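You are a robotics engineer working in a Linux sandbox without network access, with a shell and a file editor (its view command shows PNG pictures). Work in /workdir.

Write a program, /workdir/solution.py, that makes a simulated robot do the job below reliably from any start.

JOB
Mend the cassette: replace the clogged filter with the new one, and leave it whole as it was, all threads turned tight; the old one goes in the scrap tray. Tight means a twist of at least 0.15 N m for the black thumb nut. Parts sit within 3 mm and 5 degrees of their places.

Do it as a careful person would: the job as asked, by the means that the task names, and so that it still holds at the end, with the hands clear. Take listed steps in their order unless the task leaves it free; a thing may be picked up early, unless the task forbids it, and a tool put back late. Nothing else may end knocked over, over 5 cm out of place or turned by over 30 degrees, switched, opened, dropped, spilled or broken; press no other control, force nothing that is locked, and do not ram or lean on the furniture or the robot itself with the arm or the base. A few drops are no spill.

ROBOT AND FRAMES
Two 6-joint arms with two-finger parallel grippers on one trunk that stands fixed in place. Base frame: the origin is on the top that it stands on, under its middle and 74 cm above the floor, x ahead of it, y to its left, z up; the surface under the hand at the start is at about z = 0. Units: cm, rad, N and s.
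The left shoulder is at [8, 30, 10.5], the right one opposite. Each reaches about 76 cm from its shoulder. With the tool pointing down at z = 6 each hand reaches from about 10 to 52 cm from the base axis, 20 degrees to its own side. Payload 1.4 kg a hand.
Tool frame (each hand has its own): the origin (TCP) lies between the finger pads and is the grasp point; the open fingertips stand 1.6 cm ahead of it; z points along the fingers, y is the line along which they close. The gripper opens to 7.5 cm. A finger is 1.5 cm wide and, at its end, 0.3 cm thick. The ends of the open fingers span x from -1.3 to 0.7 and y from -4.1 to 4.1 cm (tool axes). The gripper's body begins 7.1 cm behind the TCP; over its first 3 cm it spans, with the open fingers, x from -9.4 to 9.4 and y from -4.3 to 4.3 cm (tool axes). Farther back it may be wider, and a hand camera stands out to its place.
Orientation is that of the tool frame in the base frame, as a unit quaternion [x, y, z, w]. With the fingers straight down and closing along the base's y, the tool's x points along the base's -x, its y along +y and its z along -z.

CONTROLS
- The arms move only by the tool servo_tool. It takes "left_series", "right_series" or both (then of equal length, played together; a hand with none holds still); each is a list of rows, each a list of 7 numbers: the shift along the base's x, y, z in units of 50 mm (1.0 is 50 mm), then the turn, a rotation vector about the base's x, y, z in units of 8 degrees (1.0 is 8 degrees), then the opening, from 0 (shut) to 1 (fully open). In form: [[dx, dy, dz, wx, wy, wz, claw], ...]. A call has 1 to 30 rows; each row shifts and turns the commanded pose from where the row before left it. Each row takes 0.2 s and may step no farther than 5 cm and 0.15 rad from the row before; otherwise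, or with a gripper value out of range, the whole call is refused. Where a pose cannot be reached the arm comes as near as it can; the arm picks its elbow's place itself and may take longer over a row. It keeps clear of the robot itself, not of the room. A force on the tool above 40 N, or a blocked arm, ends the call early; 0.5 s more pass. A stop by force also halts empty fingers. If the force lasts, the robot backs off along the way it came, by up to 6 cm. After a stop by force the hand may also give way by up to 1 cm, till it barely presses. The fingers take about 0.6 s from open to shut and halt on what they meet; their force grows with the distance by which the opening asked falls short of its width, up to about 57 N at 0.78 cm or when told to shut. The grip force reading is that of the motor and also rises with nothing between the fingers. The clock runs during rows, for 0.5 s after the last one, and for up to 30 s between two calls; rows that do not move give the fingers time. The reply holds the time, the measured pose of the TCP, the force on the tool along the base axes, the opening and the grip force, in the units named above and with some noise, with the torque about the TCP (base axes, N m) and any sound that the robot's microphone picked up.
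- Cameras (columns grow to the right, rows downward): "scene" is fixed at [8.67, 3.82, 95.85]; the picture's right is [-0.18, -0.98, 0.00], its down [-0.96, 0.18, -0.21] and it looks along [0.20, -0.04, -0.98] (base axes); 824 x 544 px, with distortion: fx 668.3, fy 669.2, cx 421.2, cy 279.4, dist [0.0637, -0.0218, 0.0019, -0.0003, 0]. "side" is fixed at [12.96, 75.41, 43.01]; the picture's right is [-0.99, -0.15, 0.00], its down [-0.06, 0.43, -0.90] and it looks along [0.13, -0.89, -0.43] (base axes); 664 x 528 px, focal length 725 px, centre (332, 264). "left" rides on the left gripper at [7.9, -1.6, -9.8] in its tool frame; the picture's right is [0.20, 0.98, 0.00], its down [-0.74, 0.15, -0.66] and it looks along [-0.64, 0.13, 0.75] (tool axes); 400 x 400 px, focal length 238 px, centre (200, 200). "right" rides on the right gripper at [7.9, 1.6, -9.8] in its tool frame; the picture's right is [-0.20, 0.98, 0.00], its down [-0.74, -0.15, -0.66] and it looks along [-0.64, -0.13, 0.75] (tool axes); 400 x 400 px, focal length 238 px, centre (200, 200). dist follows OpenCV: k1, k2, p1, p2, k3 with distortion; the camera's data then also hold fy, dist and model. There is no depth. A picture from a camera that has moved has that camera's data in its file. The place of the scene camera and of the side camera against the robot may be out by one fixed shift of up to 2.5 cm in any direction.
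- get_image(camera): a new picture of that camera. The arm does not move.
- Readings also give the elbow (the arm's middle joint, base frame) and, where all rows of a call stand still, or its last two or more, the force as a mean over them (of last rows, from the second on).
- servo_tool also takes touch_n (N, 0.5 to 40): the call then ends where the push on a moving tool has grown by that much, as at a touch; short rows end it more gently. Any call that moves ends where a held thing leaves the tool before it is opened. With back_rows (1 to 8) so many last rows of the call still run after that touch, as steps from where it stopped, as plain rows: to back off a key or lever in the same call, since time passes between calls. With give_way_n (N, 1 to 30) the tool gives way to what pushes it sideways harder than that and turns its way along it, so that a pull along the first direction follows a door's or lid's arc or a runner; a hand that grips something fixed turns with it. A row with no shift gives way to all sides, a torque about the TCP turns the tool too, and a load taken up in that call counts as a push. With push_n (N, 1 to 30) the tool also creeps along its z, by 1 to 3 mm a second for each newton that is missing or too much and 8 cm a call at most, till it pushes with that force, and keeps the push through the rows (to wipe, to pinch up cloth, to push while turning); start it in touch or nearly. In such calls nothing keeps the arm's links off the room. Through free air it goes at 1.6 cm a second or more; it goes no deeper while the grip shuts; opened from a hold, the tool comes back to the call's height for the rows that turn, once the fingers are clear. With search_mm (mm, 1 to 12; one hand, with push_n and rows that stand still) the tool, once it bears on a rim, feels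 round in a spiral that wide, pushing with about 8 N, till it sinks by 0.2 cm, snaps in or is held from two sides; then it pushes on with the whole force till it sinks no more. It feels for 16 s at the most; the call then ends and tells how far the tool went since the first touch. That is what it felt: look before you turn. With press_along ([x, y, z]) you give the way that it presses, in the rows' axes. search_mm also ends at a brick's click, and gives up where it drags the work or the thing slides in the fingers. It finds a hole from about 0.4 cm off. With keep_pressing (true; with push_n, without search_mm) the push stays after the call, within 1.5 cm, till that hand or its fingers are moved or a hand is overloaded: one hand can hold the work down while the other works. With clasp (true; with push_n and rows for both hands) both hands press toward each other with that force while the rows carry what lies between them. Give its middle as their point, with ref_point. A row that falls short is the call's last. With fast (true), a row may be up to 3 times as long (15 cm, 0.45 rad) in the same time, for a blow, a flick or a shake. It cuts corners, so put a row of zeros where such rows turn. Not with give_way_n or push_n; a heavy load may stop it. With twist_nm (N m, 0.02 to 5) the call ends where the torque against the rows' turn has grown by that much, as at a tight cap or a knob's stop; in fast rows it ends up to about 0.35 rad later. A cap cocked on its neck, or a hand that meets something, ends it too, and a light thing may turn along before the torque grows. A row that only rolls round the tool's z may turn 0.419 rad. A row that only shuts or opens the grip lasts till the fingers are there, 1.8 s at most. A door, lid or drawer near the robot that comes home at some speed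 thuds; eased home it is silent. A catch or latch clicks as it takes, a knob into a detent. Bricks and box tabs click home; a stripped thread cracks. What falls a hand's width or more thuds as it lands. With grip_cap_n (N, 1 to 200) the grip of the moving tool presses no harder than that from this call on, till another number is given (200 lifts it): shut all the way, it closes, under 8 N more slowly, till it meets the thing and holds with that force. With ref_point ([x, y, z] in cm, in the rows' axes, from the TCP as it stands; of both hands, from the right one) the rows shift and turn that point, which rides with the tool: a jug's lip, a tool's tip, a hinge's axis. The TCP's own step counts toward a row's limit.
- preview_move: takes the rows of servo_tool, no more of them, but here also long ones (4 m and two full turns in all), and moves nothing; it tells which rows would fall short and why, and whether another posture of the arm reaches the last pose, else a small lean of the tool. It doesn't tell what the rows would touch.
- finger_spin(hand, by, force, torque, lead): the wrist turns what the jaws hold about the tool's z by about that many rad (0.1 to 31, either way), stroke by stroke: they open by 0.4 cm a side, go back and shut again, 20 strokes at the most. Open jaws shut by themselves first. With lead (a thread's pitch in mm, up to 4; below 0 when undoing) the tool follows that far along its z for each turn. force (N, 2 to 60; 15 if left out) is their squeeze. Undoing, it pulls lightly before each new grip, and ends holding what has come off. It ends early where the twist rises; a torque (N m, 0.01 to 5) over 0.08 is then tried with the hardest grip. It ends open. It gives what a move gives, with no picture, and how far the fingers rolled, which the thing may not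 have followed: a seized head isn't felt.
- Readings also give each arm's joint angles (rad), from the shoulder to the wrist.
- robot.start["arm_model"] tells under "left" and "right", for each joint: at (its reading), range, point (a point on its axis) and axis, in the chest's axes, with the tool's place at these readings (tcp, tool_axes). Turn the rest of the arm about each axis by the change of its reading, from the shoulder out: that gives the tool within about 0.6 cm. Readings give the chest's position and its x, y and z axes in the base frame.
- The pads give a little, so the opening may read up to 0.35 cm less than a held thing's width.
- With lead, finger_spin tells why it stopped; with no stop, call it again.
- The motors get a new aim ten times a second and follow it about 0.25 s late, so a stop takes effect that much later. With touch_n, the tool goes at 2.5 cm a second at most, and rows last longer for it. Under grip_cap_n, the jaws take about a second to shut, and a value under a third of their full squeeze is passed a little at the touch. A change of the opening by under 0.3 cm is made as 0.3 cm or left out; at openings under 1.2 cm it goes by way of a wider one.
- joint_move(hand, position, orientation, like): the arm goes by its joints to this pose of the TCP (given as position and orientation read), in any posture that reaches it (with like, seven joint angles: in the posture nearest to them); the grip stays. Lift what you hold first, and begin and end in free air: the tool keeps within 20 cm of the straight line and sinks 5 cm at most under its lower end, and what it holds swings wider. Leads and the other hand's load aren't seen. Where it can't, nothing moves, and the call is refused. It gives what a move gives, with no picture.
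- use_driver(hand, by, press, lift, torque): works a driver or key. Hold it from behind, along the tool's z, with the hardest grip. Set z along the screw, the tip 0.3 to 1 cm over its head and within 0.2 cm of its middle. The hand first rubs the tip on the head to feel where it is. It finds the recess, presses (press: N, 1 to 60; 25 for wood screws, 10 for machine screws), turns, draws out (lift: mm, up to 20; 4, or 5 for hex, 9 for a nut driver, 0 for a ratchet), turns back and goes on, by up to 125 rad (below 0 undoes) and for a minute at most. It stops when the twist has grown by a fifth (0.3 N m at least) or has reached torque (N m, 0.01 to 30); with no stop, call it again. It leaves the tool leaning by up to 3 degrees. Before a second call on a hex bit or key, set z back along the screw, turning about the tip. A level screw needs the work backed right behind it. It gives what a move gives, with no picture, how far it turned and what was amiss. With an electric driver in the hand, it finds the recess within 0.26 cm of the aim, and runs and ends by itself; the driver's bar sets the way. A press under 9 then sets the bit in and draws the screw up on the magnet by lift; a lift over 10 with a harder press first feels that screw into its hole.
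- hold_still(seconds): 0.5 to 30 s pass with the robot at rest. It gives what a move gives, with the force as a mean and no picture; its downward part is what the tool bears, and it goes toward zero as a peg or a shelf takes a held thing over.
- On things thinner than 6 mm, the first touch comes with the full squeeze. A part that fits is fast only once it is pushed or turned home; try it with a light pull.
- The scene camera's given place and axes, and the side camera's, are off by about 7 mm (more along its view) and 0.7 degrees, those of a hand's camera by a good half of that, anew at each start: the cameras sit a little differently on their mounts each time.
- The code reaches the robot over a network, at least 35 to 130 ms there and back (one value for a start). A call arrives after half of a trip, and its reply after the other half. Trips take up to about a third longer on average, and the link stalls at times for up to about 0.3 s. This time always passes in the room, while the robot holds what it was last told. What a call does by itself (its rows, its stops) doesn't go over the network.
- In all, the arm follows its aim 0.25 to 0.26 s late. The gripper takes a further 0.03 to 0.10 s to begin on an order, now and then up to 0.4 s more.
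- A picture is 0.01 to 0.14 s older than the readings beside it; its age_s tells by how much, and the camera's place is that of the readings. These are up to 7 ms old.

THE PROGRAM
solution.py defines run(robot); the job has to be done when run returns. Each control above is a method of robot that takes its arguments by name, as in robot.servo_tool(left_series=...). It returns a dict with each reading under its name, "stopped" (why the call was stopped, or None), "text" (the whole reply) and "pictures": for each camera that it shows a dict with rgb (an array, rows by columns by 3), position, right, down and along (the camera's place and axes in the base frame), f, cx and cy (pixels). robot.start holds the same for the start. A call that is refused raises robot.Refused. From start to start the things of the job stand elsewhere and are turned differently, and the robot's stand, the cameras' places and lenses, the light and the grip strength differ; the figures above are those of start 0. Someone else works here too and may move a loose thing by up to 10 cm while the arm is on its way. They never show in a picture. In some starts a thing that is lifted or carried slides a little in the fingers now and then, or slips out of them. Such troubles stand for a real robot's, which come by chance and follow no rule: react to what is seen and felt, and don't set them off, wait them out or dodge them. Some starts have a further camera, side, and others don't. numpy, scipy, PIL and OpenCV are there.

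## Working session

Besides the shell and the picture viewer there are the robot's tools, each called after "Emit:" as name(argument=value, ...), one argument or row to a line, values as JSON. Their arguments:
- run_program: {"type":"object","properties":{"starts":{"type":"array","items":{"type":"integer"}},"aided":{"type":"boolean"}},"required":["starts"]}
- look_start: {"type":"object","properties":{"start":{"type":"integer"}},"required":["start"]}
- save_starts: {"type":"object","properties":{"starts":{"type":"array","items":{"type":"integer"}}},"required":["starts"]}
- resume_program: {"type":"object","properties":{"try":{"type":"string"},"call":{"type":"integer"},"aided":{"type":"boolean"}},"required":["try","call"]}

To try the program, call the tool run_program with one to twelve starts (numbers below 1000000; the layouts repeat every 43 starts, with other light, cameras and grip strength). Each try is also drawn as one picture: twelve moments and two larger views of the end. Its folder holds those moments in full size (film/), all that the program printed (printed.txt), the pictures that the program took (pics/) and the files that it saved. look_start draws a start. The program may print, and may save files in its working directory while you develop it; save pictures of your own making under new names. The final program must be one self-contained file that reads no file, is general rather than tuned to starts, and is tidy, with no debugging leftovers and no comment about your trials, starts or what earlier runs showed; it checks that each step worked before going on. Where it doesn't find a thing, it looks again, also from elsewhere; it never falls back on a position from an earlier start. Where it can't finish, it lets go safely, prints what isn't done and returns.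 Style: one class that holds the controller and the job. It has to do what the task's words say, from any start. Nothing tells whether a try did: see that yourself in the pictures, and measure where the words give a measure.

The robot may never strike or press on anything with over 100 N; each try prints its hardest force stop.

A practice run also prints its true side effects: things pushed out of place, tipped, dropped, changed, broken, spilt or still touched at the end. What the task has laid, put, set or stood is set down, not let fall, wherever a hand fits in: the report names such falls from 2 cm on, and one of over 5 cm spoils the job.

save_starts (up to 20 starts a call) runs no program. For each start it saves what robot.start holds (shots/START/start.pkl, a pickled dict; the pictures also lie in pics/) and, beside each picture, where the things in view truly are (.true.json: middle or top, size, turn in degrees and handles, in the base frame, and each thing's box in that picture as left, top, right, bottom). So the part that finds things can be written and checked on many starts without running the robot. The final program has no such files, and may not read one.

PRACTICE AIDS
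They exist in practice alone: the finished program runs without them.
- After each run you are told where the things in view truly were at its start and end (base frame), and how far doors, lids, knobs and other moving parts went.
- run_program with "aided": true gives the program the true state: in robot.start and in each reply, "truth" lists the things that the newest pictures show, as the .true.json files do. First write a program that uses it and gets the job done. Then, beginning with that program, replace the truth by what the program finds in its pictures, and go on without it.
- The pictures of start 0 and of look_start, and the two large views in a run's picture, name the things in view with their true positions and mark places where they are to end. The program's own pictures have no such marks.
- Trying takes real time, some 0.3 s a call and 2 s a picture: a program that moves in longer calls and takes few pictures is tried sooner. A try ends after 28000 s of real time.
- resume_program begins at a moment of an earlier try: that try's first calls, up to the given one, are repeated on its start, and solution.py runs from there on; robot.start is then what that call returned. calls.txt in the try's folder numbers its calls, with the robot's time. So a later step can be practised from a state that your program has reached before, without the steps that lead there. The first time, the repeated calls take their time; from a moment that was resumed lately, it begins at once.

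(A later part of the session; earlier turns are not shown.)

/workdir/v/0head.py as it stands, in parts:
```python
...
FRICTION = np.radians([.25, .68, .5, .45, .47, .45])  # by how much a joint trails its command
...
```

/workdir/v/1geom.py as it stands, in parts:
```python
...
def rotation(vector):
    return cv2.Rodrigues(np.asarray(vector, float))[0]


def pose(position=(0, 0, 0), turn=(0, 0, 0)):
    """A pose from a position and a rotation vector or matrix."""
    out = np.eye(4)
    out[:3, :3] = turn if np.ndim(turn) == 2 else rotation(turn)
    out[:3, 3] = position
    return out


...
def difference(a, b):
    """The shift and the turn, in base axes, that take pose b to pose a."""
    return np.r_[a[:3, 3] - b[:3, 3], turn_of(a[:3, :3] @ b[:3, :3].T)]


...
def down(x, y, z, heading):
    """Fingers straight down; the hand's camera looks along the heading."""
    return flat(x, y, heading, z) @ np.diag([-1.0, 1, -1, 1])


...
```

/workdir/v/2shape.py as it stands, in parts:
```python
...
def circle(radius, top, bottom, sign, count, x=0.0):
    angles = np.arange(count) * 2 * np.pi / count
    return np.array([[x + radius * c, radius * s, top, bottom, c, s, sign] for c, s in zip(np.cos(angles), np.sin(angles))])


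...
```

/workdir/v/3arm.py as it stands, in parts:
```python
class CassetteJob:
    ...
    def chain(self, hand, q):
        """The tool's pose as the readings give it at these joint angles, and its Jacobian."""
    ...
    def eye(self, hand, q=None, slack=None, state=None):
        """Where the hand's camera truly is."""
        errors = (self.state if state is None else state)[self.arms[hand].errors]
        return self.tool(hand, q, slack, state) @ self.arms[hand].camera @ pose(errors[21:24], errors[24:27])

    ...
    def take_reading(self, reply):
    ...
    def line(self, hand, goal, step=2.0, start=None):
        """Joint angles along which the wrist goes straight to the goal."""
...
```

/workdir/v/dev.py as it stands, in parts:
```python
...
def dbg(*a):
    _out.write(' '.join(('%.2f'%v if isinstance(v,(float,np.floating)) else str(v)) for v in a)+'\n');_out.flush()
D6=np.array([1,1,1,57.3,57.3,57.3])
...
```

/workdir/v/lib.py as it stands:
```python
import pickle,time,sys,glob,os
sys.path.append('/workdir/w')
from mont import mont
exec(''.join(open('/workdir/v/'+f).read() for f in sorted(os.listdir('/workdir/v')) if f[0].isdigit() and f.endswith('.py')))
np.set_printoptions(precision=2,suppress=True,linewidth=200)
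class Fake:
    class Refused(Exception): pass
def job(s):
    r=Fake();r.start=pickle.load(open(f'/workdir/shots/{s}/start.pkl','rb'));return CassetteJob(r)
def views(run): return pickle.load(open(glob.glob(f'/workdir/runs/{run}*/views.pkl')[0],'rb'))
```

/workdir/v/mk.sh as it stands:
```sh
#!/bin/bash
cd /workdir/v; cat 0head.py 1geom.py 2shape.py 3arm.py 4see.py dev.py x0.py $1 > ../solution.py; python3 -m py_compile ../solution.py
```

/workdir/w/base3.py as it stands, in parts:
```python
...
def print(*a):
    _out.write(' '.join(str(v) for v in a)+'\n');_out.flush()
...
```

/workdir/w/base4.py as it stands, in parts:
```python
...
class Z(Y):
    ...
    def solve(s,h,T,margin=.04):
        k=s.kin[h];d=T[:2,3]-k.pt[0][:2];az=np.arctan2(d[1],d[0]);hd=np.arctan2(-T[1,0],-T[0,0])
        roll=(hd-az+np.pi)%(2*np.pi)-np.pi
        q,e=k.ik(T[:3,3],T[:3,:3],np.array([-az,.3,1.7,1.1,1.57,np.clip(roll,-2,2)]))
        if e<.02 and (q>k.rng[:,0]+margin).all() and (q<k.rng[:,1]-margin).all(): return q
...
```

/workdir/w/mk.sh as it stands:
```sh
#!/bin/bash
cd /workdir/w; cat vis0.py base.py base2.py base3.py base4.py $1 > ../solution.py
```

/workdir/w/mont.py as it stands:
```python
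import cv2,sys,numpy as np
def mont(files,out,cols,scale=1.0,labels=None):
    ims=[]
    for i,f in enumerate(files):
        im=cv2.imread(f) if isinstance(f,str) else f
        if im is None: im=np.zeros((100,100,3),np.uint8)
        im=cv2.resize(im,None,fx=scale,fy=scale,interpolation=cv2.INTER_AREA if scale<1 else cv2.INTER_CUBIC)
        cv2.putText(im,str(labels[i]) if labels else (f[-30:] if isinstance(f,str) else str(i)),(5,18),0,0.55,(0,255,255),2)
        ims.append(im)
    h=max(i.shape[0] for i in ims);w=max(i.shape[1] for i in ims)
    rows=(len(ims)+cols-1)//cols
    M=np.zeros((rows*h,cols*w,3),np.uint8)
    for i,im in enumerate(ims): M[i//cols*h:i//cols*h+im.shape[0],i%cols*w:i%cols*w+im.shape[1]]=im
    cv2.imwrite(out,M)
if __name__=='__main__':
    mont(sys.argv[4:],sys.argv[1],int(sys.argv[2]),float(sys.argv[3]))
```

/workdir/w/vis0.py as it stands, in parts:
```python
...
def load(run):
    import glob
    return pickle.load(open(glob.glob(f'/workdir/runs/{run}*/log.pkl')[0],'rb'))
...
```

```bash
cd /workdir/v; cat > t6.py <<'E'
from lib import *
def joints(run,start,h):
    x=job(start);C=pickle.load(open(glob.glob(f'/workdir/runs/{run}*/calls.pkl')[0],'rb'));out=[];cmd=None;q=None
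    for i,(n,k,o) in enumerate(C):
        if h+'_position' not in o: continue
        x.take_reading(o);qn=x.arms[h].q.copy()
        if cmd is None: cmd=x.chain(h,qn)[0];qc=qn.copy();q=qn;continue
        if h+'_series' in k and n=='servo_tool':
            for r in k[h+'_series']:
                cmd=pose(cmd[:3,3]+np.array(r[:3])*5,rotation(np.radians(np.array(r[3:6])*8))@cmd[:3,:3])
                for _ in range(4):
                    T,J=x.chain(h,qc);qc=qc+np.linalg.solve(J,difference(cmd,T))
            out.append((i,len(k[h+'_series']),qc.copy(),q,qn,o['stopped']))
        q=qn
    return out
if __name__=='__main__':
  O=joints('020',0,'right');last=None
  for i,n,qc,q0,q1,st in O:
    if last is not None and (22<i<36 or 60<i<88): print(i,n,'dcmd',np.degrees(qc-last),'moved',np.degrees(q1-q0),'lag',np.degrees(qc-q1))
    last=qc
E
python3 t6.py | sed 's/  */ /g'
```

```text
23 1 dcmd [-0.73 0.59 4.27 -4.7 0.91 -0.04] moved [-0.29 0.6 2.99 -3.57 0.29 -0.12] lag [ 0.52 0.79 1.46 -1.41 1.36 -0.01]
24 1 dcmd [-0.28 -0.72 0.62 -0.52 0.07 0.85] moved [-0.27 -0.08 1.6 -1.18 0.02 0.23] lag [ 0.5 0.15 0.49 -0.75 1.42 0.61]
25 1 dcmd [ 0.85 0.11 -0.98 1.02 0.04 -0.73] moved [ 0.34 0.02 -0.66 0.7 0.09 -0.28] lag [ 1.01 0.24 0.17 -0.43 1.37 0.16]
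26 1 dcmd [-0.43 -0. -0.28 0.06 -0.51 0.78] moved [-0.19 -0.02 -0.05 -0.03 -0.22 0.05] lag [ 0.78 0.26 -0.07 -0.34 1.09 0.89]
27 1 dcmd [-0.03 0.11 -0.23 0.09 0.39 0.12] moved [ 0.08 0.11 -0.77 0.21 0.25 0.23] lag [ 0.67 0.27 0.47 -0.46 1.23 0.78]
29 5 dcmd [-0.05 1.31 4.71 -5.31 -0.55 -0.44] moved [ 0.01 0.58 4.63 -5.18 -0.12 -0. ] lag [ 0.61 0.99 0.55 -0.6 0.79 0.34]
30 1 dcmd [-0.06 0.14 -0.8 0.87 0.1 -0.27] moved [-0.13 -0.02 -0. 0.07 0.01 -0. ] lag [ 0.68 1.15 -0.25 0.2 0.88 0.07]
31 1 dcmd [ 0.4 0.17 -0.59 0.67 0.04 -0.11] moved [ 0.18 0.54 -0.52 0.78 -0. -0. ] lag [ 0.9 0.78 -0.31 0.09 0.92 -0.04]
32 1 dcmd [-0.2 -1.56 -0.04 -1.5 0.11 -0.06] moved [-0.27 -0.31 -0.02 -0.69 -0.12 -0.29] lag [ 0.96 -0.47 -0.33 -0.71 1.15 0.18]
33 1 dcmd [ 0.43 -0.08 -0.07 0.84 0.32 0.8 ] moved [ 0.3 0.01 -0.08 0.31 0.22 0.06] lag [ 1.09 -0.56 -0.32 -0.19 1.25 0.92]
34 3 dcmd [ 0. -0. 0. 0. 0. 0.] moved [ 0.09 -0.09 -0.27 0.11 0.01 0.28] lag [ 0.99 -0.47 -0.05 -0.3 1.25 0.64]
61 19 dcmd [ 10.66 8.78 -10.83 2.84 0.03 -124.41] moved [ 9. 8.32 -10.83 2.97 -0.98 -124.61] lag [ 1.19 0.47 0.15 -0.31 0.78 -0.22]
62 2 dcmd [ 0.83 0.81 5.68 -6.53 0.89 -0.03] moved [ 0.75 0.51 4.81 -5.94 0.17 -0.29] lag [ 1.27 0.77 1.02 -0.9 1.5 0.03]
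63 1 dcmd [-0.03 -0.2 0.34 -0.02 0.58 0.94] moved [ 0.19 -0. 0.02 0.02 0.33 0.12] lag [ 1.05 0.58 1.34 -0.94 1.75 0.85]
64 1 dcmd [-0.74 -0.17 0.35 -0.05 0.25 0.24] moved [-0.31 -0. 0.4 0. 0.3 0.34] lag [ 0.61 0.4 1.29 -0.99 1.7 0.75]
66 4 dcmd [-0.02 1.35 3.22 -4.35 -1.02 -0.71] moved [ 0.01 0.86 3.56 -4.3 -0.12 -0.06] lag [ 0.58 0.9 0.95 -1.04 0.8 0.1 ]
67 1 dcmd [-0.04 0.06 -1.26 -0.04 0.07 -0.18] moved [-0.09 0.73 -0.94 0.11 -0.02 0. ] lag [ 0.63 0.22 0.63 -1.19 0.88 -0.08]
68 1 dcmd [ 0.45 -1.27 0.83 -0.15 0.07 -0.09] moved [ 0.25 -0.12 0.06 -0.4 -0.1 -0.23] lag [ 0.83 -0.93 1.41 -0.94 1.05 0.06]
69 1 dcmd [-0.29 -0.58 0.6 1.17 0.12 0.74] moved [-0.17 -0.69 1.01 0.38 0.23 0.23] lag [ 0.71 -0.83 1. -0.15 0.94 0.58]
70 1 dcmd [ 0.03 1.76 -1.43 -0.32 -0.72 -0.39] moved [ 0.01 0.2 -0.22 0.04 -0.41 -0.11] lag [ 0.73 0.73 -0.21 -0.51 0.62 0.3 ]
71 3 dcmd [ 0. 0. -0. 0. 0. 0.] moved [-0.12 0.48 -0.47 -0.14 -0.11 -0. ] lag [ 0.85 0.26 0.26 -0.37 0.74 0.31]
73 4 dcmd [ 0.34 -1.19 -1.88 2.41 0.07 -0.08] moved [ 0.29 -0.09 -1.23 1.71 0.11 -0. ] lag [ 0.89 -0.85 -0.39 0.33 0.7 0.23]
74 5 dcmd [-0.35 -0.95 -2.04 2.59 -0.4 -0.13] moved [-0.18 -0.6 -2.58 3.12 -0.23 -0.11] lag [ 0.71 -1.19 0.15 -0.2 0.53 0.21]
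75 4 dcmd [-0.03 -0.69 -1.61 2.01 0.55 0.24] moved [-0.11 -0.7 -1.61 1.9 0.12 0. ] lag [ 0.8 -1.18 0.15 -0.09 0.96 0.45]
76 1 dcmd [ 0.2 -0.34 -2.45 2.82 0.07 0.1 ] moved [ 0.01 -0.39 -2.46 2.8 -0.01 0. ] lag [ 0.99 -1.13 0.16 -0.08 1.03 0.55]
78 7 dcmd [ 12.51 -17.89 22.74 -4.92 0.3 12.91] moved [ 12.32 -18.69 22.17 -4.18 0.11 12.84] lag [ 1.18 -0.33 0.73 -0.82 1.22 0.62]
79 3 dcmd [ -0.54 5.17 9.29 -12.53 0.21 -0.66] moved [ -0.24 3.11 10.31 -13.02 0.01 -0. ] lag [ 0.88 1.73 -0.28 -0.32 1.42 -0.04]
80 1 dcmd [-0.03 0.54 -0.99 1.04 0.23 -0.18] moved [-0.02 1.25 -0.29 0.57 0.19 -0.52] lag [ 0.86 1.02 -0.98 0.15 1.46 0.31]
81 1 dcmd [-0.01 -1.46 -0.54 0.03 0.07 0.93] moved [-0.14 -0.05 -1.13 0.24 0.09 0.18] lag [ 0.99 -0.39 -0.39 -0.06 1.44 1.06]
82 1 dcmd [ 0.53 -0.68 1.37 -0.9 -1.11 0.23] moved [ 0.16 -1.11 0.44 -0.62 -0.39 0.23] lag [ 1.37 0.04 0.54 -0.34 0.73 1.06]
83 1 dcmd [ 0.03 1.93 0.08 0.85 0.41 -0.19] moved [ 0.09 0.77 0.2 0.4 0.13 -0. ] lag [1.3 1.2 0.42 0.11 1.01 0.87]
85 3 dcmd [-0.11 0.77 1.12 -2.86 0.21 0. ] moved [ 0.04 0.9 0.65 -1.4 -0.03 0. ] lag [ 1.16 1.06 0.9 -1.35 1.24 0.87]
86 3 dcmd [-0. 0. -0. 0. 0. -0.] moved [-0.01 -0. 0.03 -0.08 0.01 0. ] lag [ 1.17 1.06 0.86 -1.27 1.24 0.87]
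87 3 dcmd [ -0.63 -5.04 -12.3 16.25 0.04 -0.93] moved [ -0.51 -3.77 -10.71 14.77 0.11 -0.4 ] lag [ 1.05 -0.2 -0.72 0.21 1.16 0.34]
```

```bash
cd /workdir/v; cat > x6.py <<'E'
RESUME=None
def exp(x):
    h='right';a=x.arms[h];LOG=[]
    st={'c':a.q.copy()}
    def cmd(qs,tag):
        last=x.chain(h,st['c'])[0];rows=[]
        for q in qs:
            T=x.chain(h,q)[0];d=difference(T,last);last=T;rows.append([*map(float,d[:3]/5),*map(float,np.degrees(d[3:])/8),1.0])
        st['c']=qs[-1].copy();x.take_reading(x.robot.servo_tool(right_series=rows));LOG.append((tag,x.reading['time_s'],st['c'].copy(),a.q.copy(),np.array(x.reading['right_contact_force'])))
    for P,hd in (((18,-10),1.5),((30,-2),1.5)):
        cmd(x.line(h,down(*P,11,hd),2.5,st['c']),'go')
        for i in range(4): cmd([st['c']],'wait')
        for step,z in ((2.5,5),(2.5,11),(.7,5),(.7,8)):
            cmd(x.line(h,down(*P,z,hd),step,st['c']),'z')
            for i in range(4): cmd([st['c']],'wait')
        sg=np.array([1,1,-1,1,1,1])
        for n,d in ((10,.15),(18,-.15),(16,.15)):
            for i in range(n): cmd([st['c']+np.radians(d)*sg],'stair')
        for d in (-.5,-.5,-.5,-.5,.5,.5,.5,.5,-1.5,1.5):
            cmd([st['c']+np.radians(d)*sg],'step')
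            for i in range(2): cmd([st['c']],'wait')
    pickle.dump(LOG,open('log.pkl','wb'))
E
./mk.sh x6.py
```

```text
(no output)
```

Emit:
run_program(
  starts=[0,37],
)

```text
start 0: the program ran to its end; ended at 174 s after 198 calls; force stops 0; side effects: none; picture: runs/021_start0/film.png
truly, at the start (base frame, cm): cassette frame middle [27.4, 0.0, 2.8], turned -112.0 degrees; carbon pad middle [27.4, 0.0, 0.7], turned -112.0 degrees; new filter middle [32.1, 24.4, 0.8], turned -151.0 degrees; dust screen middle [27.4, 0.0, 3.1], turned -112.0 degrees; grille middle [27.4, 0.0, 3.9], turned -112.0 degrees; black thumb nut middle [31.2, 9.3, 5.0], turned -112.0 degrees; black thumb nut middle [23.5, -9.2, 5.0], turned -112.0 degrees; clogged filter middle [27.4, 0.0, 1.9], turned -112.0 degrees; scrap tray top [33.5, -22.3, 0.4], turned -94.0 degrees; scrap tray middle [33.5, -22.3, 1.4], turned -94.0 degrees; battery lid middle [33.7, 44.2, 1.7], turned -90.0 degrees; parts board middle [27.9, 49.2, 0.8], turned -90.0 degrees; circuit board middle [30.9, 54.3, 2.1], turned -92.0 degrees; filter cassette leaflet middle [60.8, 6.0, 13.3], turned -92.0 degrees; key mat middle [21.1, 54.4, 1.2], turned -90.0 degrees; remote control leaflet middle [53.3, 66.0, 13.3], turned -90.0 degrees
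truly, at the end (base frame, cm): cassette frame middle [27.4, 0.0, 2.8], turned -112.0 degrees; carbon pad middle [27.4, 0.0, 0.7], turned -112.0 degrees; new filter middle [32.1, 24.4, 0.8], turned -151.0 degrees; dust screen middle [27.4, 0.0, 3.1], turned -112.0 degrees; grille middle [27.4, 0.0, 3.9], turned -112.0 degrees; black thumb nut middle [31.2, 9.3, 5.0], turned -112.0 degrees; black thumb nut middle [23.6, -9.2, 5.0], turned -112.0 degrees; clogged filter middle [27.4, 0.0, 1.9], turned -112.0 degrees; scrap tray top [33.5, -22.3, 0.4], turned -94.0 degrees; battery lid middle [33.7, 44.2, 1.7], turned -90.0 degrees; scrap tray middle [33.5, -22.3, 1.4], turned -94.0 degrees; parts board middle [27.9, 49.2, 0.8], turned -90.0 degrees; circuit board middle [30.9, 54.3, 2.1], turned -92.0 degrees; filter cassette leaflet middle [60.8, 6.0, 13.3], turned -92.0 degrees; key mat middle [21.1, 54.4, 1.2], turned -90.0 degrees; remote control leaflet middle [53.3, 66.0, 13.3], turned -90.0 degrees

start 37: the program ran to its end; ended at 162 s after 198 calls; force stops 0; side effects: none; picture: runs/021_start37/film.png
truly, at the start (base frame, cm): cassette frame middle [28.3, -4.8, 2.8], turned -108.0 degrees; carbon pad middle [28.3, -4.8, 0.7], turned -108.0 degrees; new filter middle [24.8, 18.7, 0.8], turned 6.0 degrees; dust screen middle [28.3, -4.8, 3.1], turned -108.0 degrees; grille middle [28.3, -4.8, 3.9], turned -108.0 degrees; black thumb nut middle [31.4, 4.7, 5.0], turned -108.0 degrees; black thumb nut middle [25.2, -14.3, 5.0], turned -108.0 degrees; clogged filter middle [28.3, -4.8, 1.9], turned -108.0 degrees; scrap tray top [36.7, -28.2, 0.4], turned -77.0 degrees; battery lid middle [38.7, 29.2, 1.7], turned -90.0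 degrees; scrap tray middle [36.7, -28.2, 1.4], turned -77.0 degrees; black battery middle [31.9, 31.4, 1.5], turned -90.0 degrees; black battery middle [31.9, 27.0, 1.5], turned -90.0 degrees; parts board middle [32.9, 34.2, 0.8], turned -90.0 degrees; circuit board middle [35.9, 39.3, 2.1], turned -92.0 degrees; infrared window middle [25.3, 29.2, 1.4], turned -87.0 degrees
truly, at the end (base frame, cm): cassette frame middle [28.3, -4.8, 2.8], turned -108.0 degrees; carbon pad middle [28.3, -4.8, 0.7], turned -108.0 degrees; new filter middle [24.8, 18.7, 0.8], turned 6.0 degrees; dust screen middle [28.3, -4.8, 3.1], turned -108.0 degrees; grille middle [28.3, -4.8, 3.9], turned -108.0 degrees; black thumb nut middle [31.4, 4.7, 5.0], turned -108.0 degrees; black thumb nut middle [25.2, -14.3, 5.0], turned -108.0 degrees; clogged filter middle [28.3, -4.8, 1.9], turned -108.0 degrees; scrap tray top [36.7, -28.2, 0.4], turned -77.0 degrees; battery lid middle [38.7, 29.2, 1.7], turned -90.0 degrees; black battery middle [31.9, 31.4, 1.5], turned -90.0 degrees; black battery middle [31.9, 27.0, 1.5], turned -90.0 degrees; parts board middle [32.9, 34.2, 0.8], turned -90.0 degrees; circuit board middle [35.9, 39.3, 2.1], turned -92.0 degrees; infrared window middle [25.3, 29.2, 1.4], turned -87.0 degrees; key mat middle [26.1, 39.4, 1.2], turned -90.0 degrees
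```

```bash
cd /workdir/v; cat > t7.py <<'E'
from lib import *
def plot(L,H=150,Wd=1800):
    im=np.full((6*H,Wd,3),255,np.uint8);n=len(L);k=Wd/n
    for j in range(6):
        y0=j*H+H//2
        for d in(-1,-.5,0,.5,1): cv2.line(im,(0,int(y0-d*50)),(Wd,int(y0-d*50)),(200,200,200) if d else (0,0,0),1)
        for i in range(1,n):
            lag=np.degrees(L[i][2][j]-L[i][3][j]);mv=np.degrees(L[i][3][j]-L[i-1][3][j]);col={'wait':(0,160,0),'stair':(255,0,0),'step':(0,0,255)}.get(L[i][0],(0,0,0))
            cv2.circle(im,(int(i*k),int(y0-lag*50)),3,col,-1)
            cv2.line(im,(int(i*k)+3,y0),(int(i*k)+3,int(y0-np.clip(mv,-1.4,1.4)*50)),(0,140,255),2)
    return im
cv2.imwrite('/tmp/a.png',np.vstack([plot(pickle.load(open(f'/workdir/runs/021_start{s}/log.pkl','rb'))) for s in(0,37)]))
E
python3 t7.py
```

```text
(no output)
```

View /tmp/a.png

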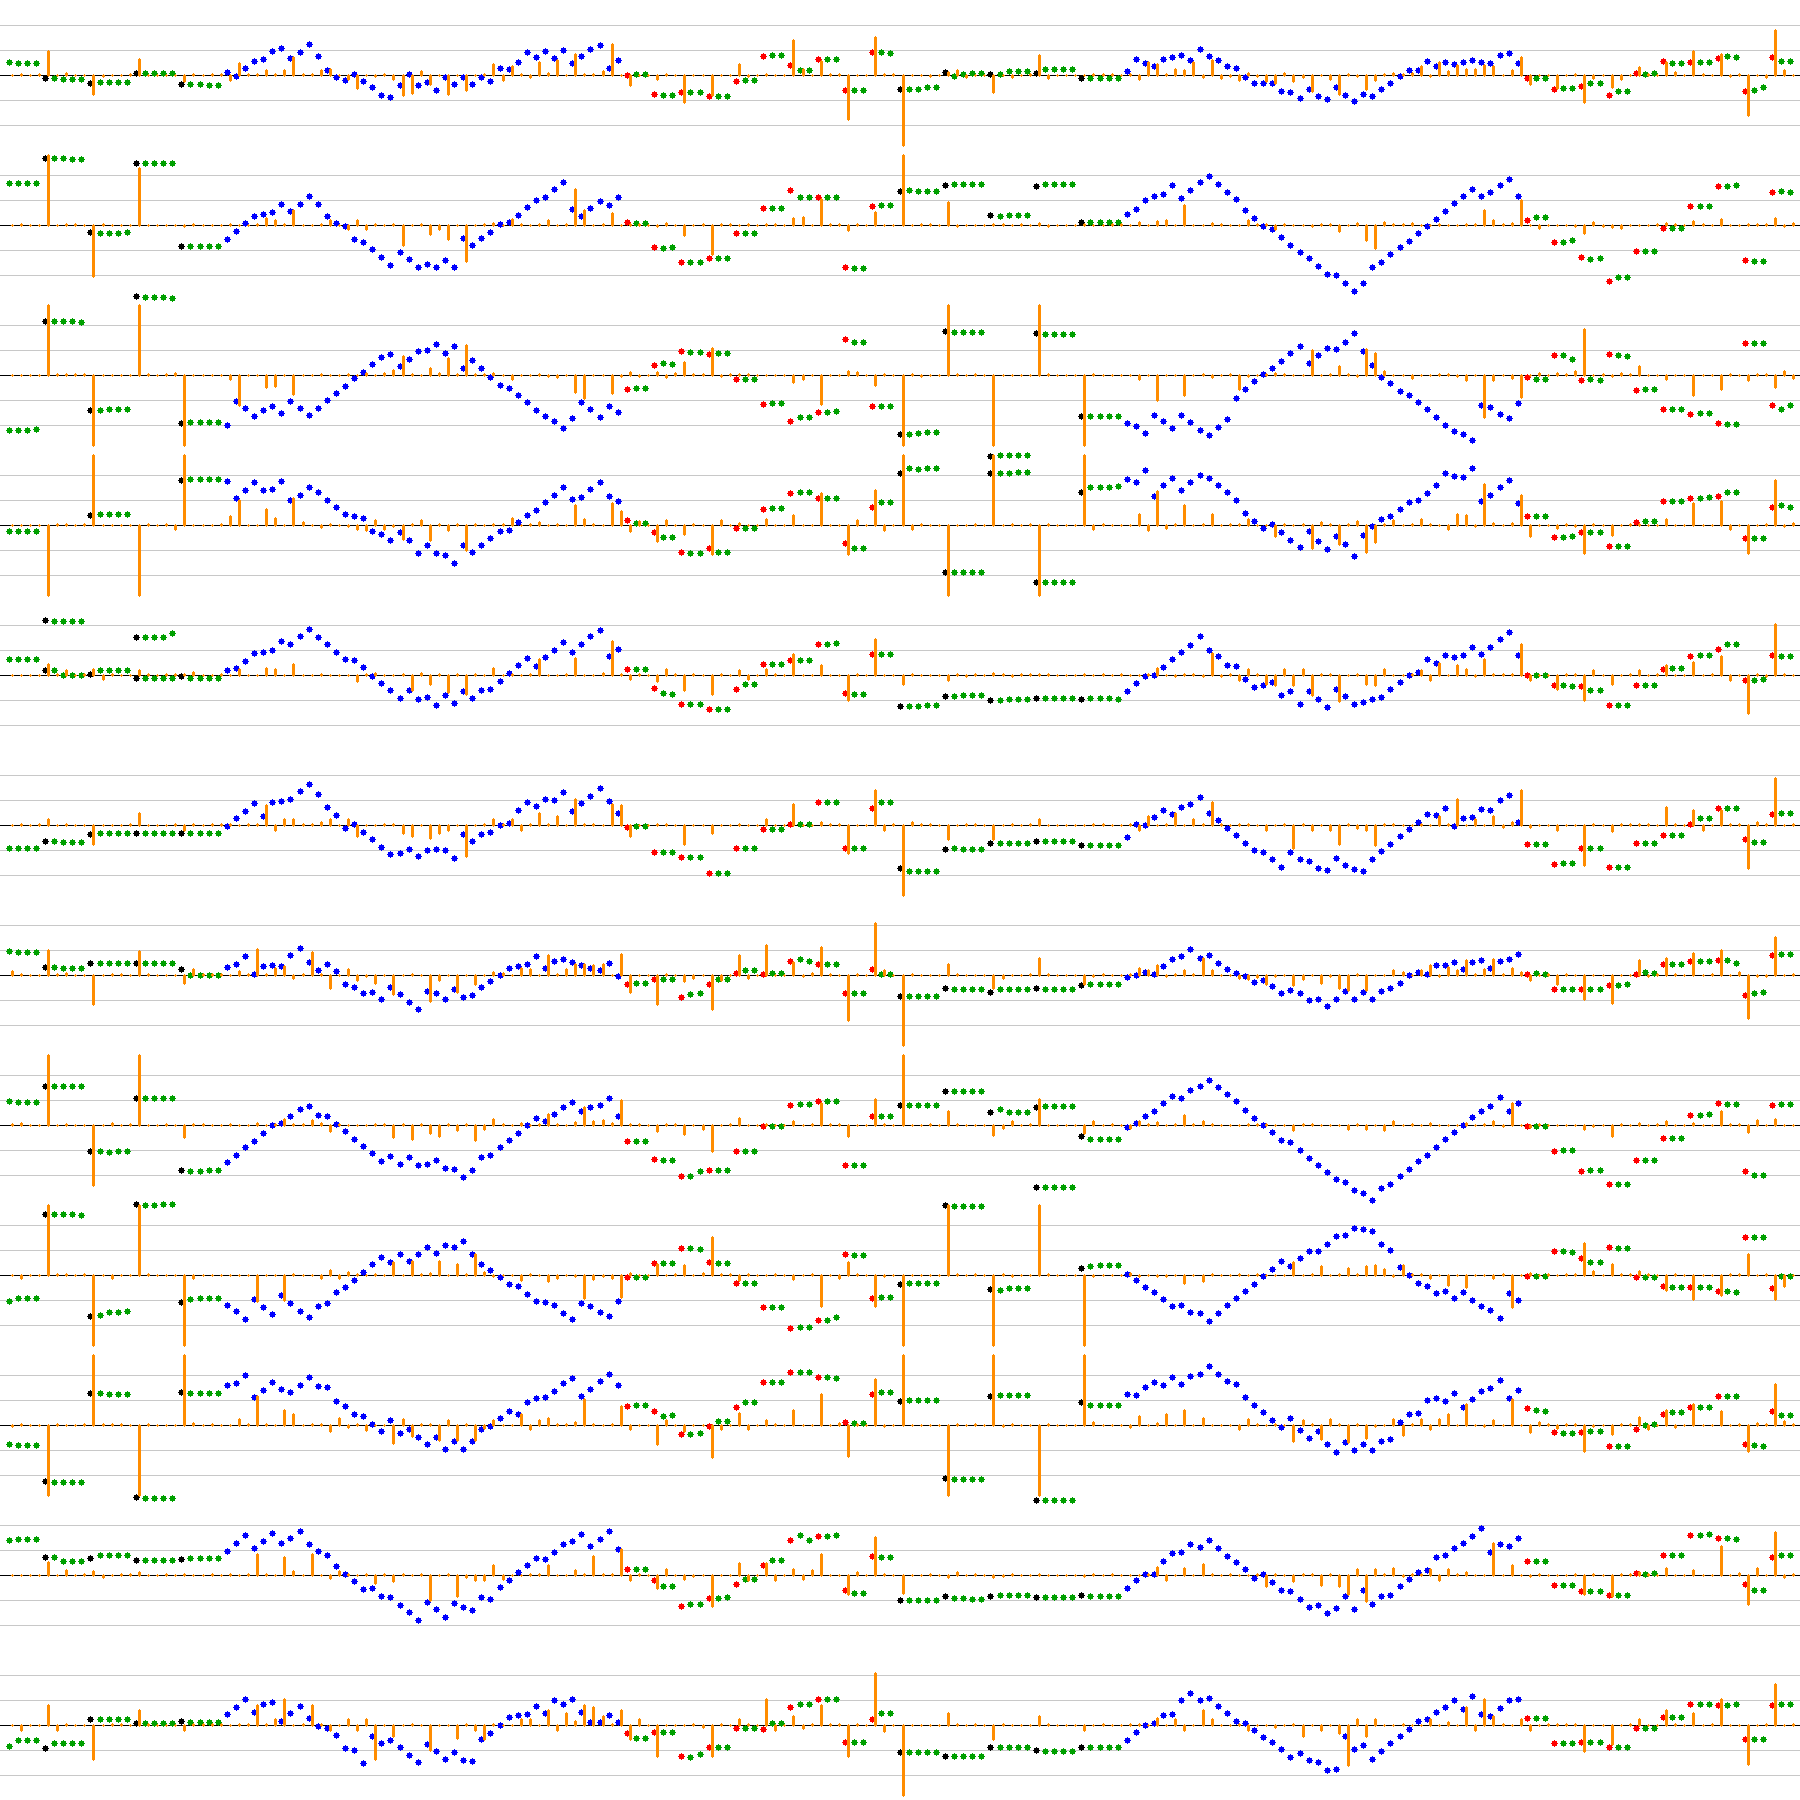

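```bash
cd /workdir/v; cat > t8.py <<'E'
from lib import *
s=0;x=job(s);L=pickle.load(open(f'/workdir/runs/021_start{s}/log.pkl','rb'));C=pickle.load(open(f'/workdir/runs/021_start{s}/calls.pkl','rb'))
tau=[];lag=[]
for l,(n,k,o) in zip(L,C):
    J=x.chain('right',l[3])[1];w=np.r_[np.array(o['right_contact_force'])/100,o['right_wrist_torque']];tau.append(J.T@w);lag.append(np.degrees(l[2]-l[3]))
tau=np.array(tau);lag=np.array(lag)
for j in range(6):
    A=np.c_[lag[:99,j],np.ones(99)];c=np.linalg.lstsq(A,tau[:99,j],rcond=None)[0];print(j,c,(tau[:99,j]-A@c).std().round(3),tau[:99,j].std().round(3))
for i in range(40,56): print(i,L[i][0],'%.2f'%(L[i][1]-L[i-1][1]),'mv',np.degrees(L[i][3]-L[i-1][3]),'lag',lag[i],'tau',tau[i],np.array(C[i][2]['right_position']))
print(C[50][1])
E
python3 t8.py | sed 's/  */ /g'
```

```text
0 [-0.57 0.03] 0.18 0.24
1 [-0.36 0.01] 0.704 0.738
2 [-1.84 -0.31] 0.711 1.503
3 [0.47 0.08] 0.64 0.743
4 [ 0.13 -0.01] 0.148 0.156
5 [-0.05 -0. ] 0.055 0.06
40 stair 1.00 mv [-0. -0.09 0.03 -0.11 0. -0. ] lag [-0.14 -0.34 0.05 0.13 0.14 -0.15] tau [ 0.54 -0.5 -1.9 -1.06 -0.28 0.05] [17.87 -9.97 8.07]
41 stair 0.80 mv [-0.03 0. -0.02 0.1 0.02 -0.01] lag [-0.25 -0.49 0.22 -0.12 -0.03 -0.29] tau [ 0.23 -0.29 -1.42 -0.96 -0.13 0.05] [ 17.9 -10.01 8.08]
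42 stair 0.80 mv [ 0. -0. 0.02 -0.09 -0. 0. ] lag [-0.4 -0.64 0.35 -0.18 -0.18 -0.44] tau [ 0.09 -0.31 -1.14 -0.66 -0.01 0.01] [ 17.9 -10. 8.07]
43 stair 0.80 mv [-0.1 0.01 0.1 -0.03 -0.01 0. ] lag [-0.46 -0.8 0.4 -0.3 -0.32 -0.59] tau [ 0.6 -0.3 -1.27 -0.76 -0.37 0.06] [ 17.91 -10.03 8.02]
44 stair 0.80 mv [-0.4 -0.41 0.38 -0.3 0. -0.17] lag [-0.21 -0.54 0.17 -0.15 -0.47 -0.57] tau [ 0.25 -0.33 -1.13 -0.58 -0.17 0.09] [ 18.05 -10.15 8.02]
45 stair 0.80 mv [-0.37 -0. 0.01 0.01 -0.31 -0.22] lag [ 0.02 -0.69 0.31 -0.32 -0.31 -0.5 ] tau [ 0.46 -0.12 -0.91 -0.64 -0.25 0.08] [ 18.09 -10.2 8.01]
46 stair 0.80 mv [ 0.07 0. -0.02 0.1 0.03 -0.01] lag [-0.2 -0.84 0.48 -0.56 -0.49 -0.64] tau [ 0.32 0.06 -0.59 -0.52 -0.16 0.06] [ 18.09 -10.22 8.02]
47 stair 0.80 mv [-0.2 -0.2 0.13 -0.31 -0.2 -0.28] lag [-0.16 -0.8 0.5 -0.41 -0.45 -0.51] tau [ 0.44 -0.59 -2.36 -1.36 -0.2 0.09] [ 18.13 -10.18 8.04]
48 stair 0.80 mv [-0.01 -0.09 0.04 0.01 0. -0.17] lag [-0.3 -0.86 0.61 -0.57 -0.6 -0.49] tau [ 0.22 -0.35 -1.41 -0.89 -0.07 0.02] [ 18.14 -10.21 8.04]
49 stair 0.80 mv [-0.4 -0.3 0.34 -0.1 -0.34 -0.12] lag [-0.05 -0.71 0.43 -0.61 -0.41 -0.52] tau [ 0.32 -0.19 -1.33 -0.94 -0.14 0.05] [ 18.16 -10.32 8.02]
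50 stair 0.80 mv [-0. -0. 0.01 0.01 0. -0. ] lag [-0.2 -0.86 0.57 -0.77 -0.56 -0.67] tau [ 0.1 -0.32 -1.38 -0.84 0.01 0.02] [ 18.16 -10.33 8.02]
51 stair 0.80 mv [-0.3 -0.74 0.58 -0.51 -0.39 -0.63] lag [-0.05 -0.27 0.14 -0.4 -0.32 -0.19] tau [ 0. -0.27 -1.17 -0.68 0.07 -0.01] [ 18.2 -10.39 8.03]
52 stair 0.80 mv [-0. -0. 0.01 0.01 0. -0. ] lag [-0.19 -0.42 0.28 -0.56 -0.47 -0.34] tau [ 0.29 -0.31 -1.48 -0.97 -0.12 0.03] [ 18.2 -10.4 8.03]
53 stair 0.80 mv [ 0.02 0.01 0.01 -0. -0.01 0. ] lag [-0.06 -0.27 0.13 -0.41 -0.31 -0.19] tau [ 0.06 -0.35 -1.45 -0.88 0.05 -0.05] [ 18.18 -10.39 8.02]
54 stair 0.80 mv [0.22 0.02 0.03 0.01 0.12 0.11] lag [-0.13 -0.15 -0.06 -0.27 -0.28 -0.15] tau [ 0.19 -0.1 -0.73 -0.47 -0.1 0.02] [ 18.12 -10.39 7.99]
55 stair 0.90 mv [-0.1 -0.01 -0. 0.01 -0.01 0. ] lag [ 0.12 0.01 -0.2 -0.12 -0.12 -0.01] tau [ 0.26 -0.16 -0.62 -0.39 -0.11 -0.05] [ 18.14 -10.41 8. ]
{'right_series': [[0.004385793343554667, -0.0034550672806304304, -0.002650463509624501, 0.02576892118836307, 0.007308011066707226, 0.00011313727776745148, 1.0]]}
```

```bash
cd /workdir/v; cat > x6.py <<'E'
RESUME=None
def exp(x):
    h='right';a=x.arms[h];LOG=[]
    st={'c':a.q.copy()}
    def cmd(qs,tag):
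        last=x.chain(h,st['c'])[0];rows=[]
        for q in qs:
            T=x.chain(h,q)[0];d=difference(T,last);last=T;rows.append([*map(float,d[:3]/5),*map(float,np.degrees(d[3:])/8),1.0])
        st['c']=qs[-1].copy();x.take_reading(x.robot.servo_tool(right_series=rows));LOG.append((tag,x.reading['time_s'],st['c'].copy(),a.q.copy(),np.array(x.reading['right_position'])))
    cmd(x.line(h,down(28,-4,11,1.5),2.5,st['c']),'go');E=np.radians(np.eye(6))
    for i in range(30): cmd([st['c']+.05*E[0]],'stair')
    for i in range(20): cmd([st['c']+.05*E[0]+3*E[5]*(-1)**i],'step')
    for i in range(30): cmd([st['c']+.08*E[5]],'stair')
    for i in range(30): cmd([st['c']+.08*E[2]],'wait')
    for i in range(20): cmd([st['c']+.08*E[2]+3*E[5]*(-1)**i],'step')
    for i in range(30): cmd([st['c']+.1*E[1]],'stair')
    for i in range(20): cmd([st['c']+.1*E[1]+3*E[5]*(-1)**i],'step')
    pickle.dump(LOG,open('log.pkl','wb'))
E
./mk.sh x6.py
```

```text
(no output)
```

Emit:
run_program(
  starts=[0],
)

```text
start 0: the program ran to its end; ended at 153 s after 181 calls; force stops 0; side effects: none; picture: runs/022_start0/film.png
truly, at the start (base frame, cm): cassette frame middle [27.4, 0.0, 2.8], turned -112.0 degrees; carbon pad middle [27.4, 0.0, 0.7], turned -112.0 degrees; new filter middle [32.1, 24.4, 0.8], turned -151.0 degrees; dust screen middle [27.4, 0.0, 3.1], turned -112.0 degrees; grille middle [27.4, 0.0, 3.9], turned -112.0 degrees; black thumb nut middle [31.2, 9.3, 5.0], turned -112.0 degrees; black thumb nut middle [23.5, -9.2, 5.0], turned -112.0 degrees; clogged filter middle [27.4, 0.0, 1.9], turned -112.0 degrees; scrap tray top [33.5, -22.3, 0.4], turned -94.0 degrees; scrap tray middle [33.5, -22.3, 1.4], turned -94.0 degrees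; battery lid middle [33.7, 44.2, 1.7], turned -90.0 degrees; parts board middle [27.9, 49.2, 0.8], turned -90.0 degrees; circuit board middle [30.9, 54.3, 2.1], turned -92.0 degrees; filter cassette leaflet middle [60.8, 6.0, 13.3], turned -92.0 degrees; key mat middle [21.1, 54.4, 1.2], turned -90.0 degrees; remote control leaflet middle [53.3, 66.0, 13.3], turned -90.0 degrees
truly, at the end (base frame, cm): cassette frame middle [27.4, 0.0, 2.8], turned -112.0 degrees; carbon pad middle [27.4, 0.0, 0.7], turned -112.0 degrees; new filter middle [32.1, 24.4, 0.8], turned -151.0 degrees; dust screen middle [27.4, 0.0, 3.1], turned -112.0 degrees; grille middle [27.4, 0.0, 3.9], turned -112.0 degrees; black thumb nut middle [31.2, 9.3, 5.0], turned -112.0 degrees; black thumb nut middle [23.5, -9.2, 5.0], turned -112.0 degrees; clogged filter middle [27.4, 0.0, 1.9], turned -112.0 degrees; scrap tray top [33.5, -22.3, 0.4], turned -94.0 degrees; battery lid middle [33.7, 44.2, 1.7], turned -90.0 degrees; scrap tray middle [33.5, -22.3, 1.4], turned -94.0 degrees; parts board middle [27.9, 49.2, 0.8], turned -90.0 degrees; circuit board middle [30.9, 54.3, 2.1], turned -92.0 degrees; filter cassette leaflet middle [60.8, 6.0, 13.3], turned -92.0 degrees; key mat middle [21.1, 54.4, 1.2], turned -90.0 degrees; remote control leaflet middle [53.3, 66.0, 13.3], turned -90.0 degrees
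```

```bash
cd /workdir/v; sed -i 's/^cv2.imwrite.*//' t7.py; python3 -c "
from t7 import *
cv2.imwrite('/tmp/a.png',plot(pickle.load(open('/workdir/runs/022_start0/log.pkl','rb'))))"
```

```text
(no output)
```

View /tmp/a.png

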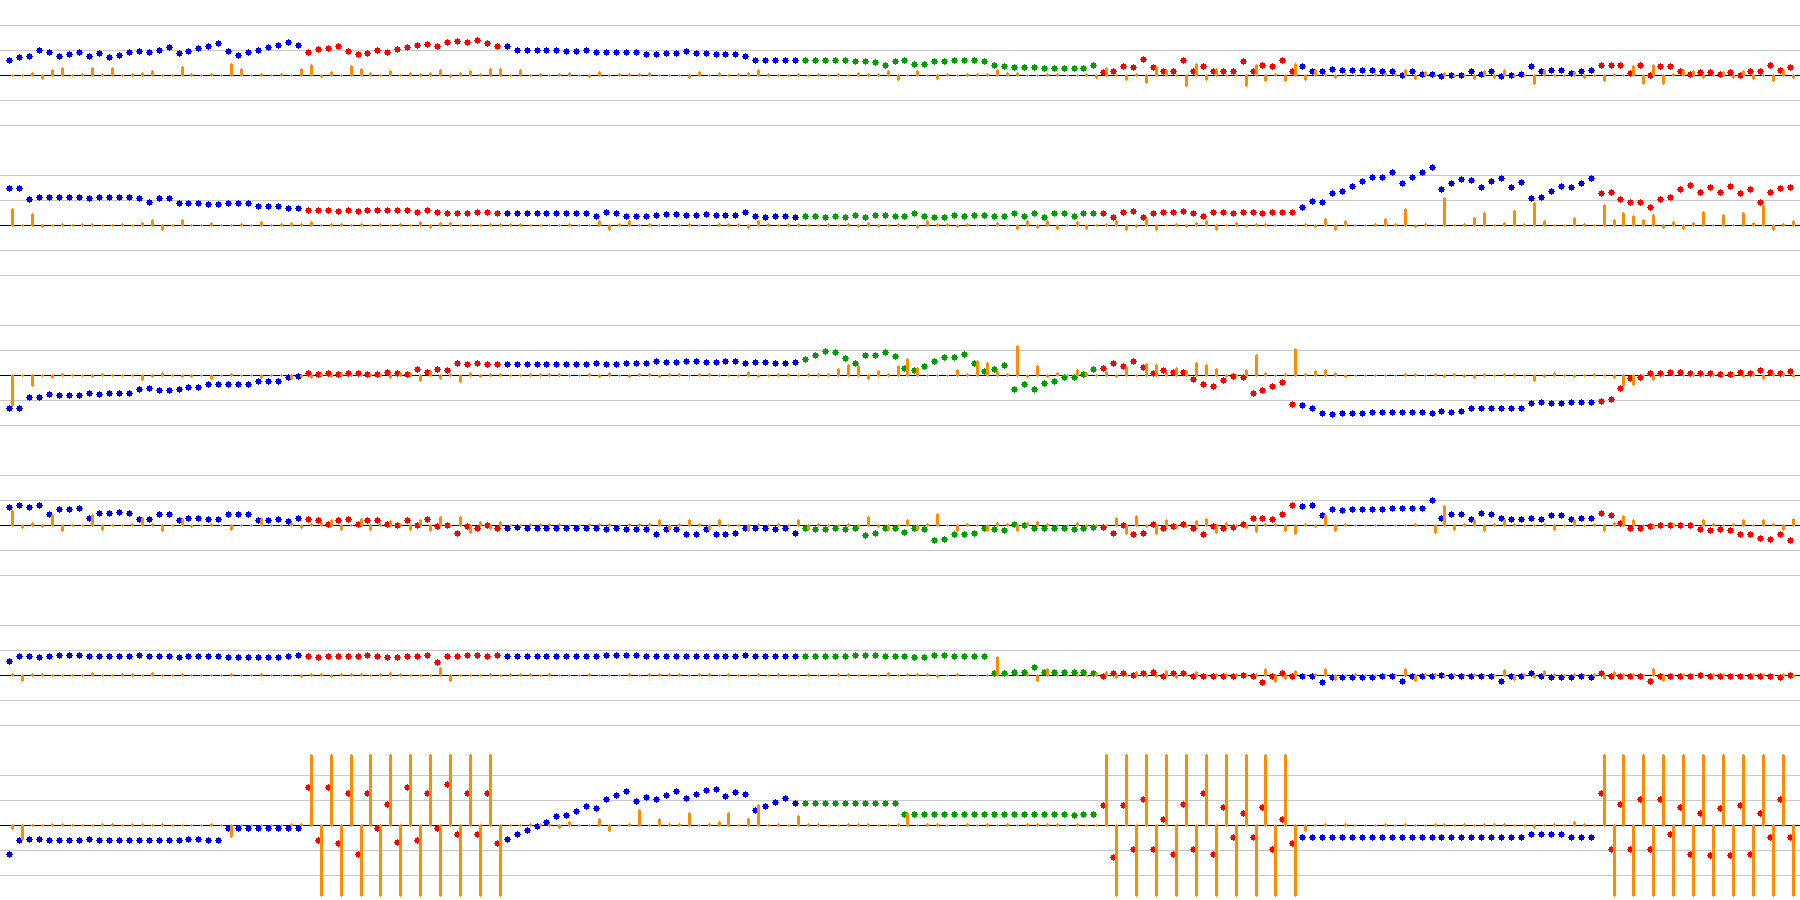

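```bash
cd /workdir/v; cat > x6.py <<'E'
RESUME=None
def exp(x):
    h='right';a=x.arms[h];LOG=[];rs=np.random.RandomState(1)
    st={'c':a.q.copy()}
    def cmd(qs,tag):
        last=x.chain(h,st['c'])[0];rows=[]
        for q in qs:
            T=x.chain(h,q)[0];d=difference(T,last);last=T;rows.append([*map(float,d[:3]/5),*map(float,np.degrees(d[3:])/8),1.0])
        st['c']=qs[-1].copy();x.take_reading(x.robot.servo_tool(right_series=rows));LOG.append((tag,x.reading['time_s'],st['c'].copy(),a.q.copy(),np.array(x.reading['right_position'])))
    sg=np.array([1,1,-1,1,1,1]);F=FRICTION*sg
    for P in ((28,-4),(18,-12)):
      cmd(x.line(h,down(*P,10,1.5),2.5,st['c']),'go');c=st['c'].copy();T0=x.chain(h,c)[0]
      V={'none':[c],'a':[c+F*A*(-1)**i for i,A in enumerate(np.linspace(3.5,.5,16))]+[c],
       'b':[c+F*A*(-1)**(i//2) for i,A in enumerate(np.linspace(2,.4,24))]+[c],
       'c':[c+F*A*(-1)**i for i,A in enumerate(np.linspace(3,.8,6))]+[c],
       'd':[c+F*A*(-1)**i for i,A in enumerate(np.linspace(2,1,12))]+[c]}
      for n,p in V.items():
        E=[];Q=[]
        for i in range(8):
            cmd([c+np.radians(2)*rs.choice([-1,1],6)],'step');cmd([c]+p,'stair');E.append(difference(x.chain(h,a.q)[0],T0)*D6);Q.append(np.degrees(c-a.q))
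        dbg(n,'lag',np.mean(Q,0),np.std(Q,0),'tool',np.mean(E,0),np.std(E,0))
E
./mk.sh x6.py
```

```text
(no output)
```

Emit:
run_program(
  starts=[0,37],
)

```text
start 0: the program ran to its end; ended at 339 s after 162 calls; force stops 0; side effects: none; picture: runs/023_start0/film.png
truly, at the start (base frame, cm): cassette frame middle [27.4, 0.0, 2.8], turned -112.0 degrees; carbon pad middle [27.4, 0.0, 0.7], turned -112.0 degrees; new filter middle [32.1, 24.4, 0.8], turned -151.0 degrees; dust screen middle [27.4, 0.0, 3.1], turned -112.0 degrees; grille middle [27.4, 0.0, 3.9], turned -112.0 degrees; black thumb nut middle [31.2, 9.3, 5.0], turned -112.0 degrees; black thumb nut middle [23.5, -9.2, 5.0], turned -112.0 degrees; clogged filter middle [27.4, 0.0, 1.9], turned -112.0 degrees; scrap tray top [33.5, -22.3, 0.4], turned -94.0 degrees; scrap tray middle [33.5, -22.3, 1.4], turned -94.0 degrees; battery lid middle [33.7, 44.2, 1.7], turned -90.0 degrees; parts board middle [27.9, 49.2, 0.8], turned -90.0 degrees; circuit board middle [30.9, 54.3, 2.1], turned -92.0 degrees; filter cassette leaflet middle [60.8, 6.0, 13.3], turned -92.0 degrees; key mat middle [21.1, 54.4, 1.2], turned -90.0 degrees; remote control leaflet middle [53.3, 66.0, 13.3], turned -90.0 degrees
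truly, at the end (base frame, cm): cassette frame middle [27.4, 0.0, 2.8], turned -112.0 degrees; carbon pad middle [27.4, 0.0, 0.7], turned -112.0 degrees; new filter middle [32.1, 24.4, 0.8], turned -151.0 degrees; dust screen middle [27.4, 0.0, 3.1], turned -112.0 degrees; grille middle [27.4, 0.0, 3.9], turned -112.0 degrees; black thumb nut middle [31.2, 9.3, 5.0], turned -112.0 degrees; black thumb nut middle [23.5, -9.2, 5.0], turned -112.0 degrees; clogged filter middle [27.4, 0.0, 1.9], turned -112.0 degrees; scrap tray top [33.5, -22.3, 0.4], turned -94.0 degrees; battery lid middle [33.7, 44.2, 1.7], turned -90.0 degrees; scrap tray middle [33.5, -22.3, 1.4], turned -94.0 degrees; parts board middle [27.9, 49.2, 0.8], turned -90.0 degrees; circuit board middle [30.9, 54.3, 2.1], turned -92.0 degrees; filter cassette leaflet middle [60.8, 6.0, 13.3], turned -92.0 degrees; key mat middle [21.1, 54.4, 1.2], turned -90.0 degrees; remote control leaflet middle [53.3, 66.0, 13.3], turned -90.0 degrees

start 37: the program ran to its end; ended at 330 s after 162 calls; force stops 0; side effects: none; picture: runs/023_start37/film.png
truly, at the start (base frame, cm): cassette frame middle [28.3, -4.8, 2.8], turned -108.0 degrees; carbon pad middle [28.3, -4.8, 0.7], turned -108.0 degrees; new filter middle [24.8, 18.7, 0.8], turned 6.0 degrees; dust screen middle [28.3, -4.8, 3.1], turned -108.0 degrees; grille middle [28.3, -4.8, 3.9], turned -108.0 degrees; black thumb nut middle [31.4, 4.7, 5.0], turned -108.0 degrees; black thumb nut middle [25.2, -14.3, 5.0], turned -108.0 degrees; clogged filter middle [28.3, -4.8, 1.9], turned -108.0 degrees; scrap tray top [36.7, -28.2, 0.4], turned -77.0 degrees; battery lid middle [38.7, 29.2, 1.7], turned -90.0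 degrees; scrap tray middle [36.7, -28.2, 1.4], turned -77.0 degrees; black battery middle [31.9, 31.4, 1.5], turned -90.0 degrees; black battery middle [31.9, 27.0, 1.5], turned -90.0 degrees; parts board middle [32.9, 34.2, 0.8], turned -90.0 degrees; circuit board middle [35.9, 39.3, 2.1], turned -92.0 degrees; infrared window middle [25.3, 29.2, 1.4], turned -87.0 degrees
truly, at the end (base frame, cm): cassette frame middle [28.3, -4.8, 2.8], turned -108.0 degrees; carbon pad middle [28.3, -4.8, 0.7], turned -108.0 degrees; new filter middle [24.8, 18.7, 0.8], turned 6.0 degrees; dust screen middle [28.3, -4.8, 3.1], turned -108.0 degrees; grille middle [28.3, -4.8, 3.9], turned -108.0 degrees; black thumb nut middle [31.4, 4.7, 5.0], turned -108.0 degrees; black thumb nut middle [25.2, -14.3, 5.0], turned -108.0 degrees; clogged filter middle [28.3, -4.8, 1.9], turned -108.0 degrees; scrap tray top [36.7, -28.2, 0.4], turned -77.0 degrees; battery lid middle [38.7, 29.2, 1.7], turned -90.0 degrees; black battery middle [31.9, 31.4, 1.5], turned -90.0 degrees; black battery middle [31.9, 27.0, 1.5], turned -90.0 degrees; parts board middle [32.9, 34.2, 0.8], turned -90.0 degrees; circuit board middle [35.9, 39.3, 2.1], turned -92.0 degrees; infrared window middle [25.3, 29.2, 1.4], turned -87.0 degrees; key mat middle [26.1, 39.4, 1.2], turned -90.0 degrees
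```

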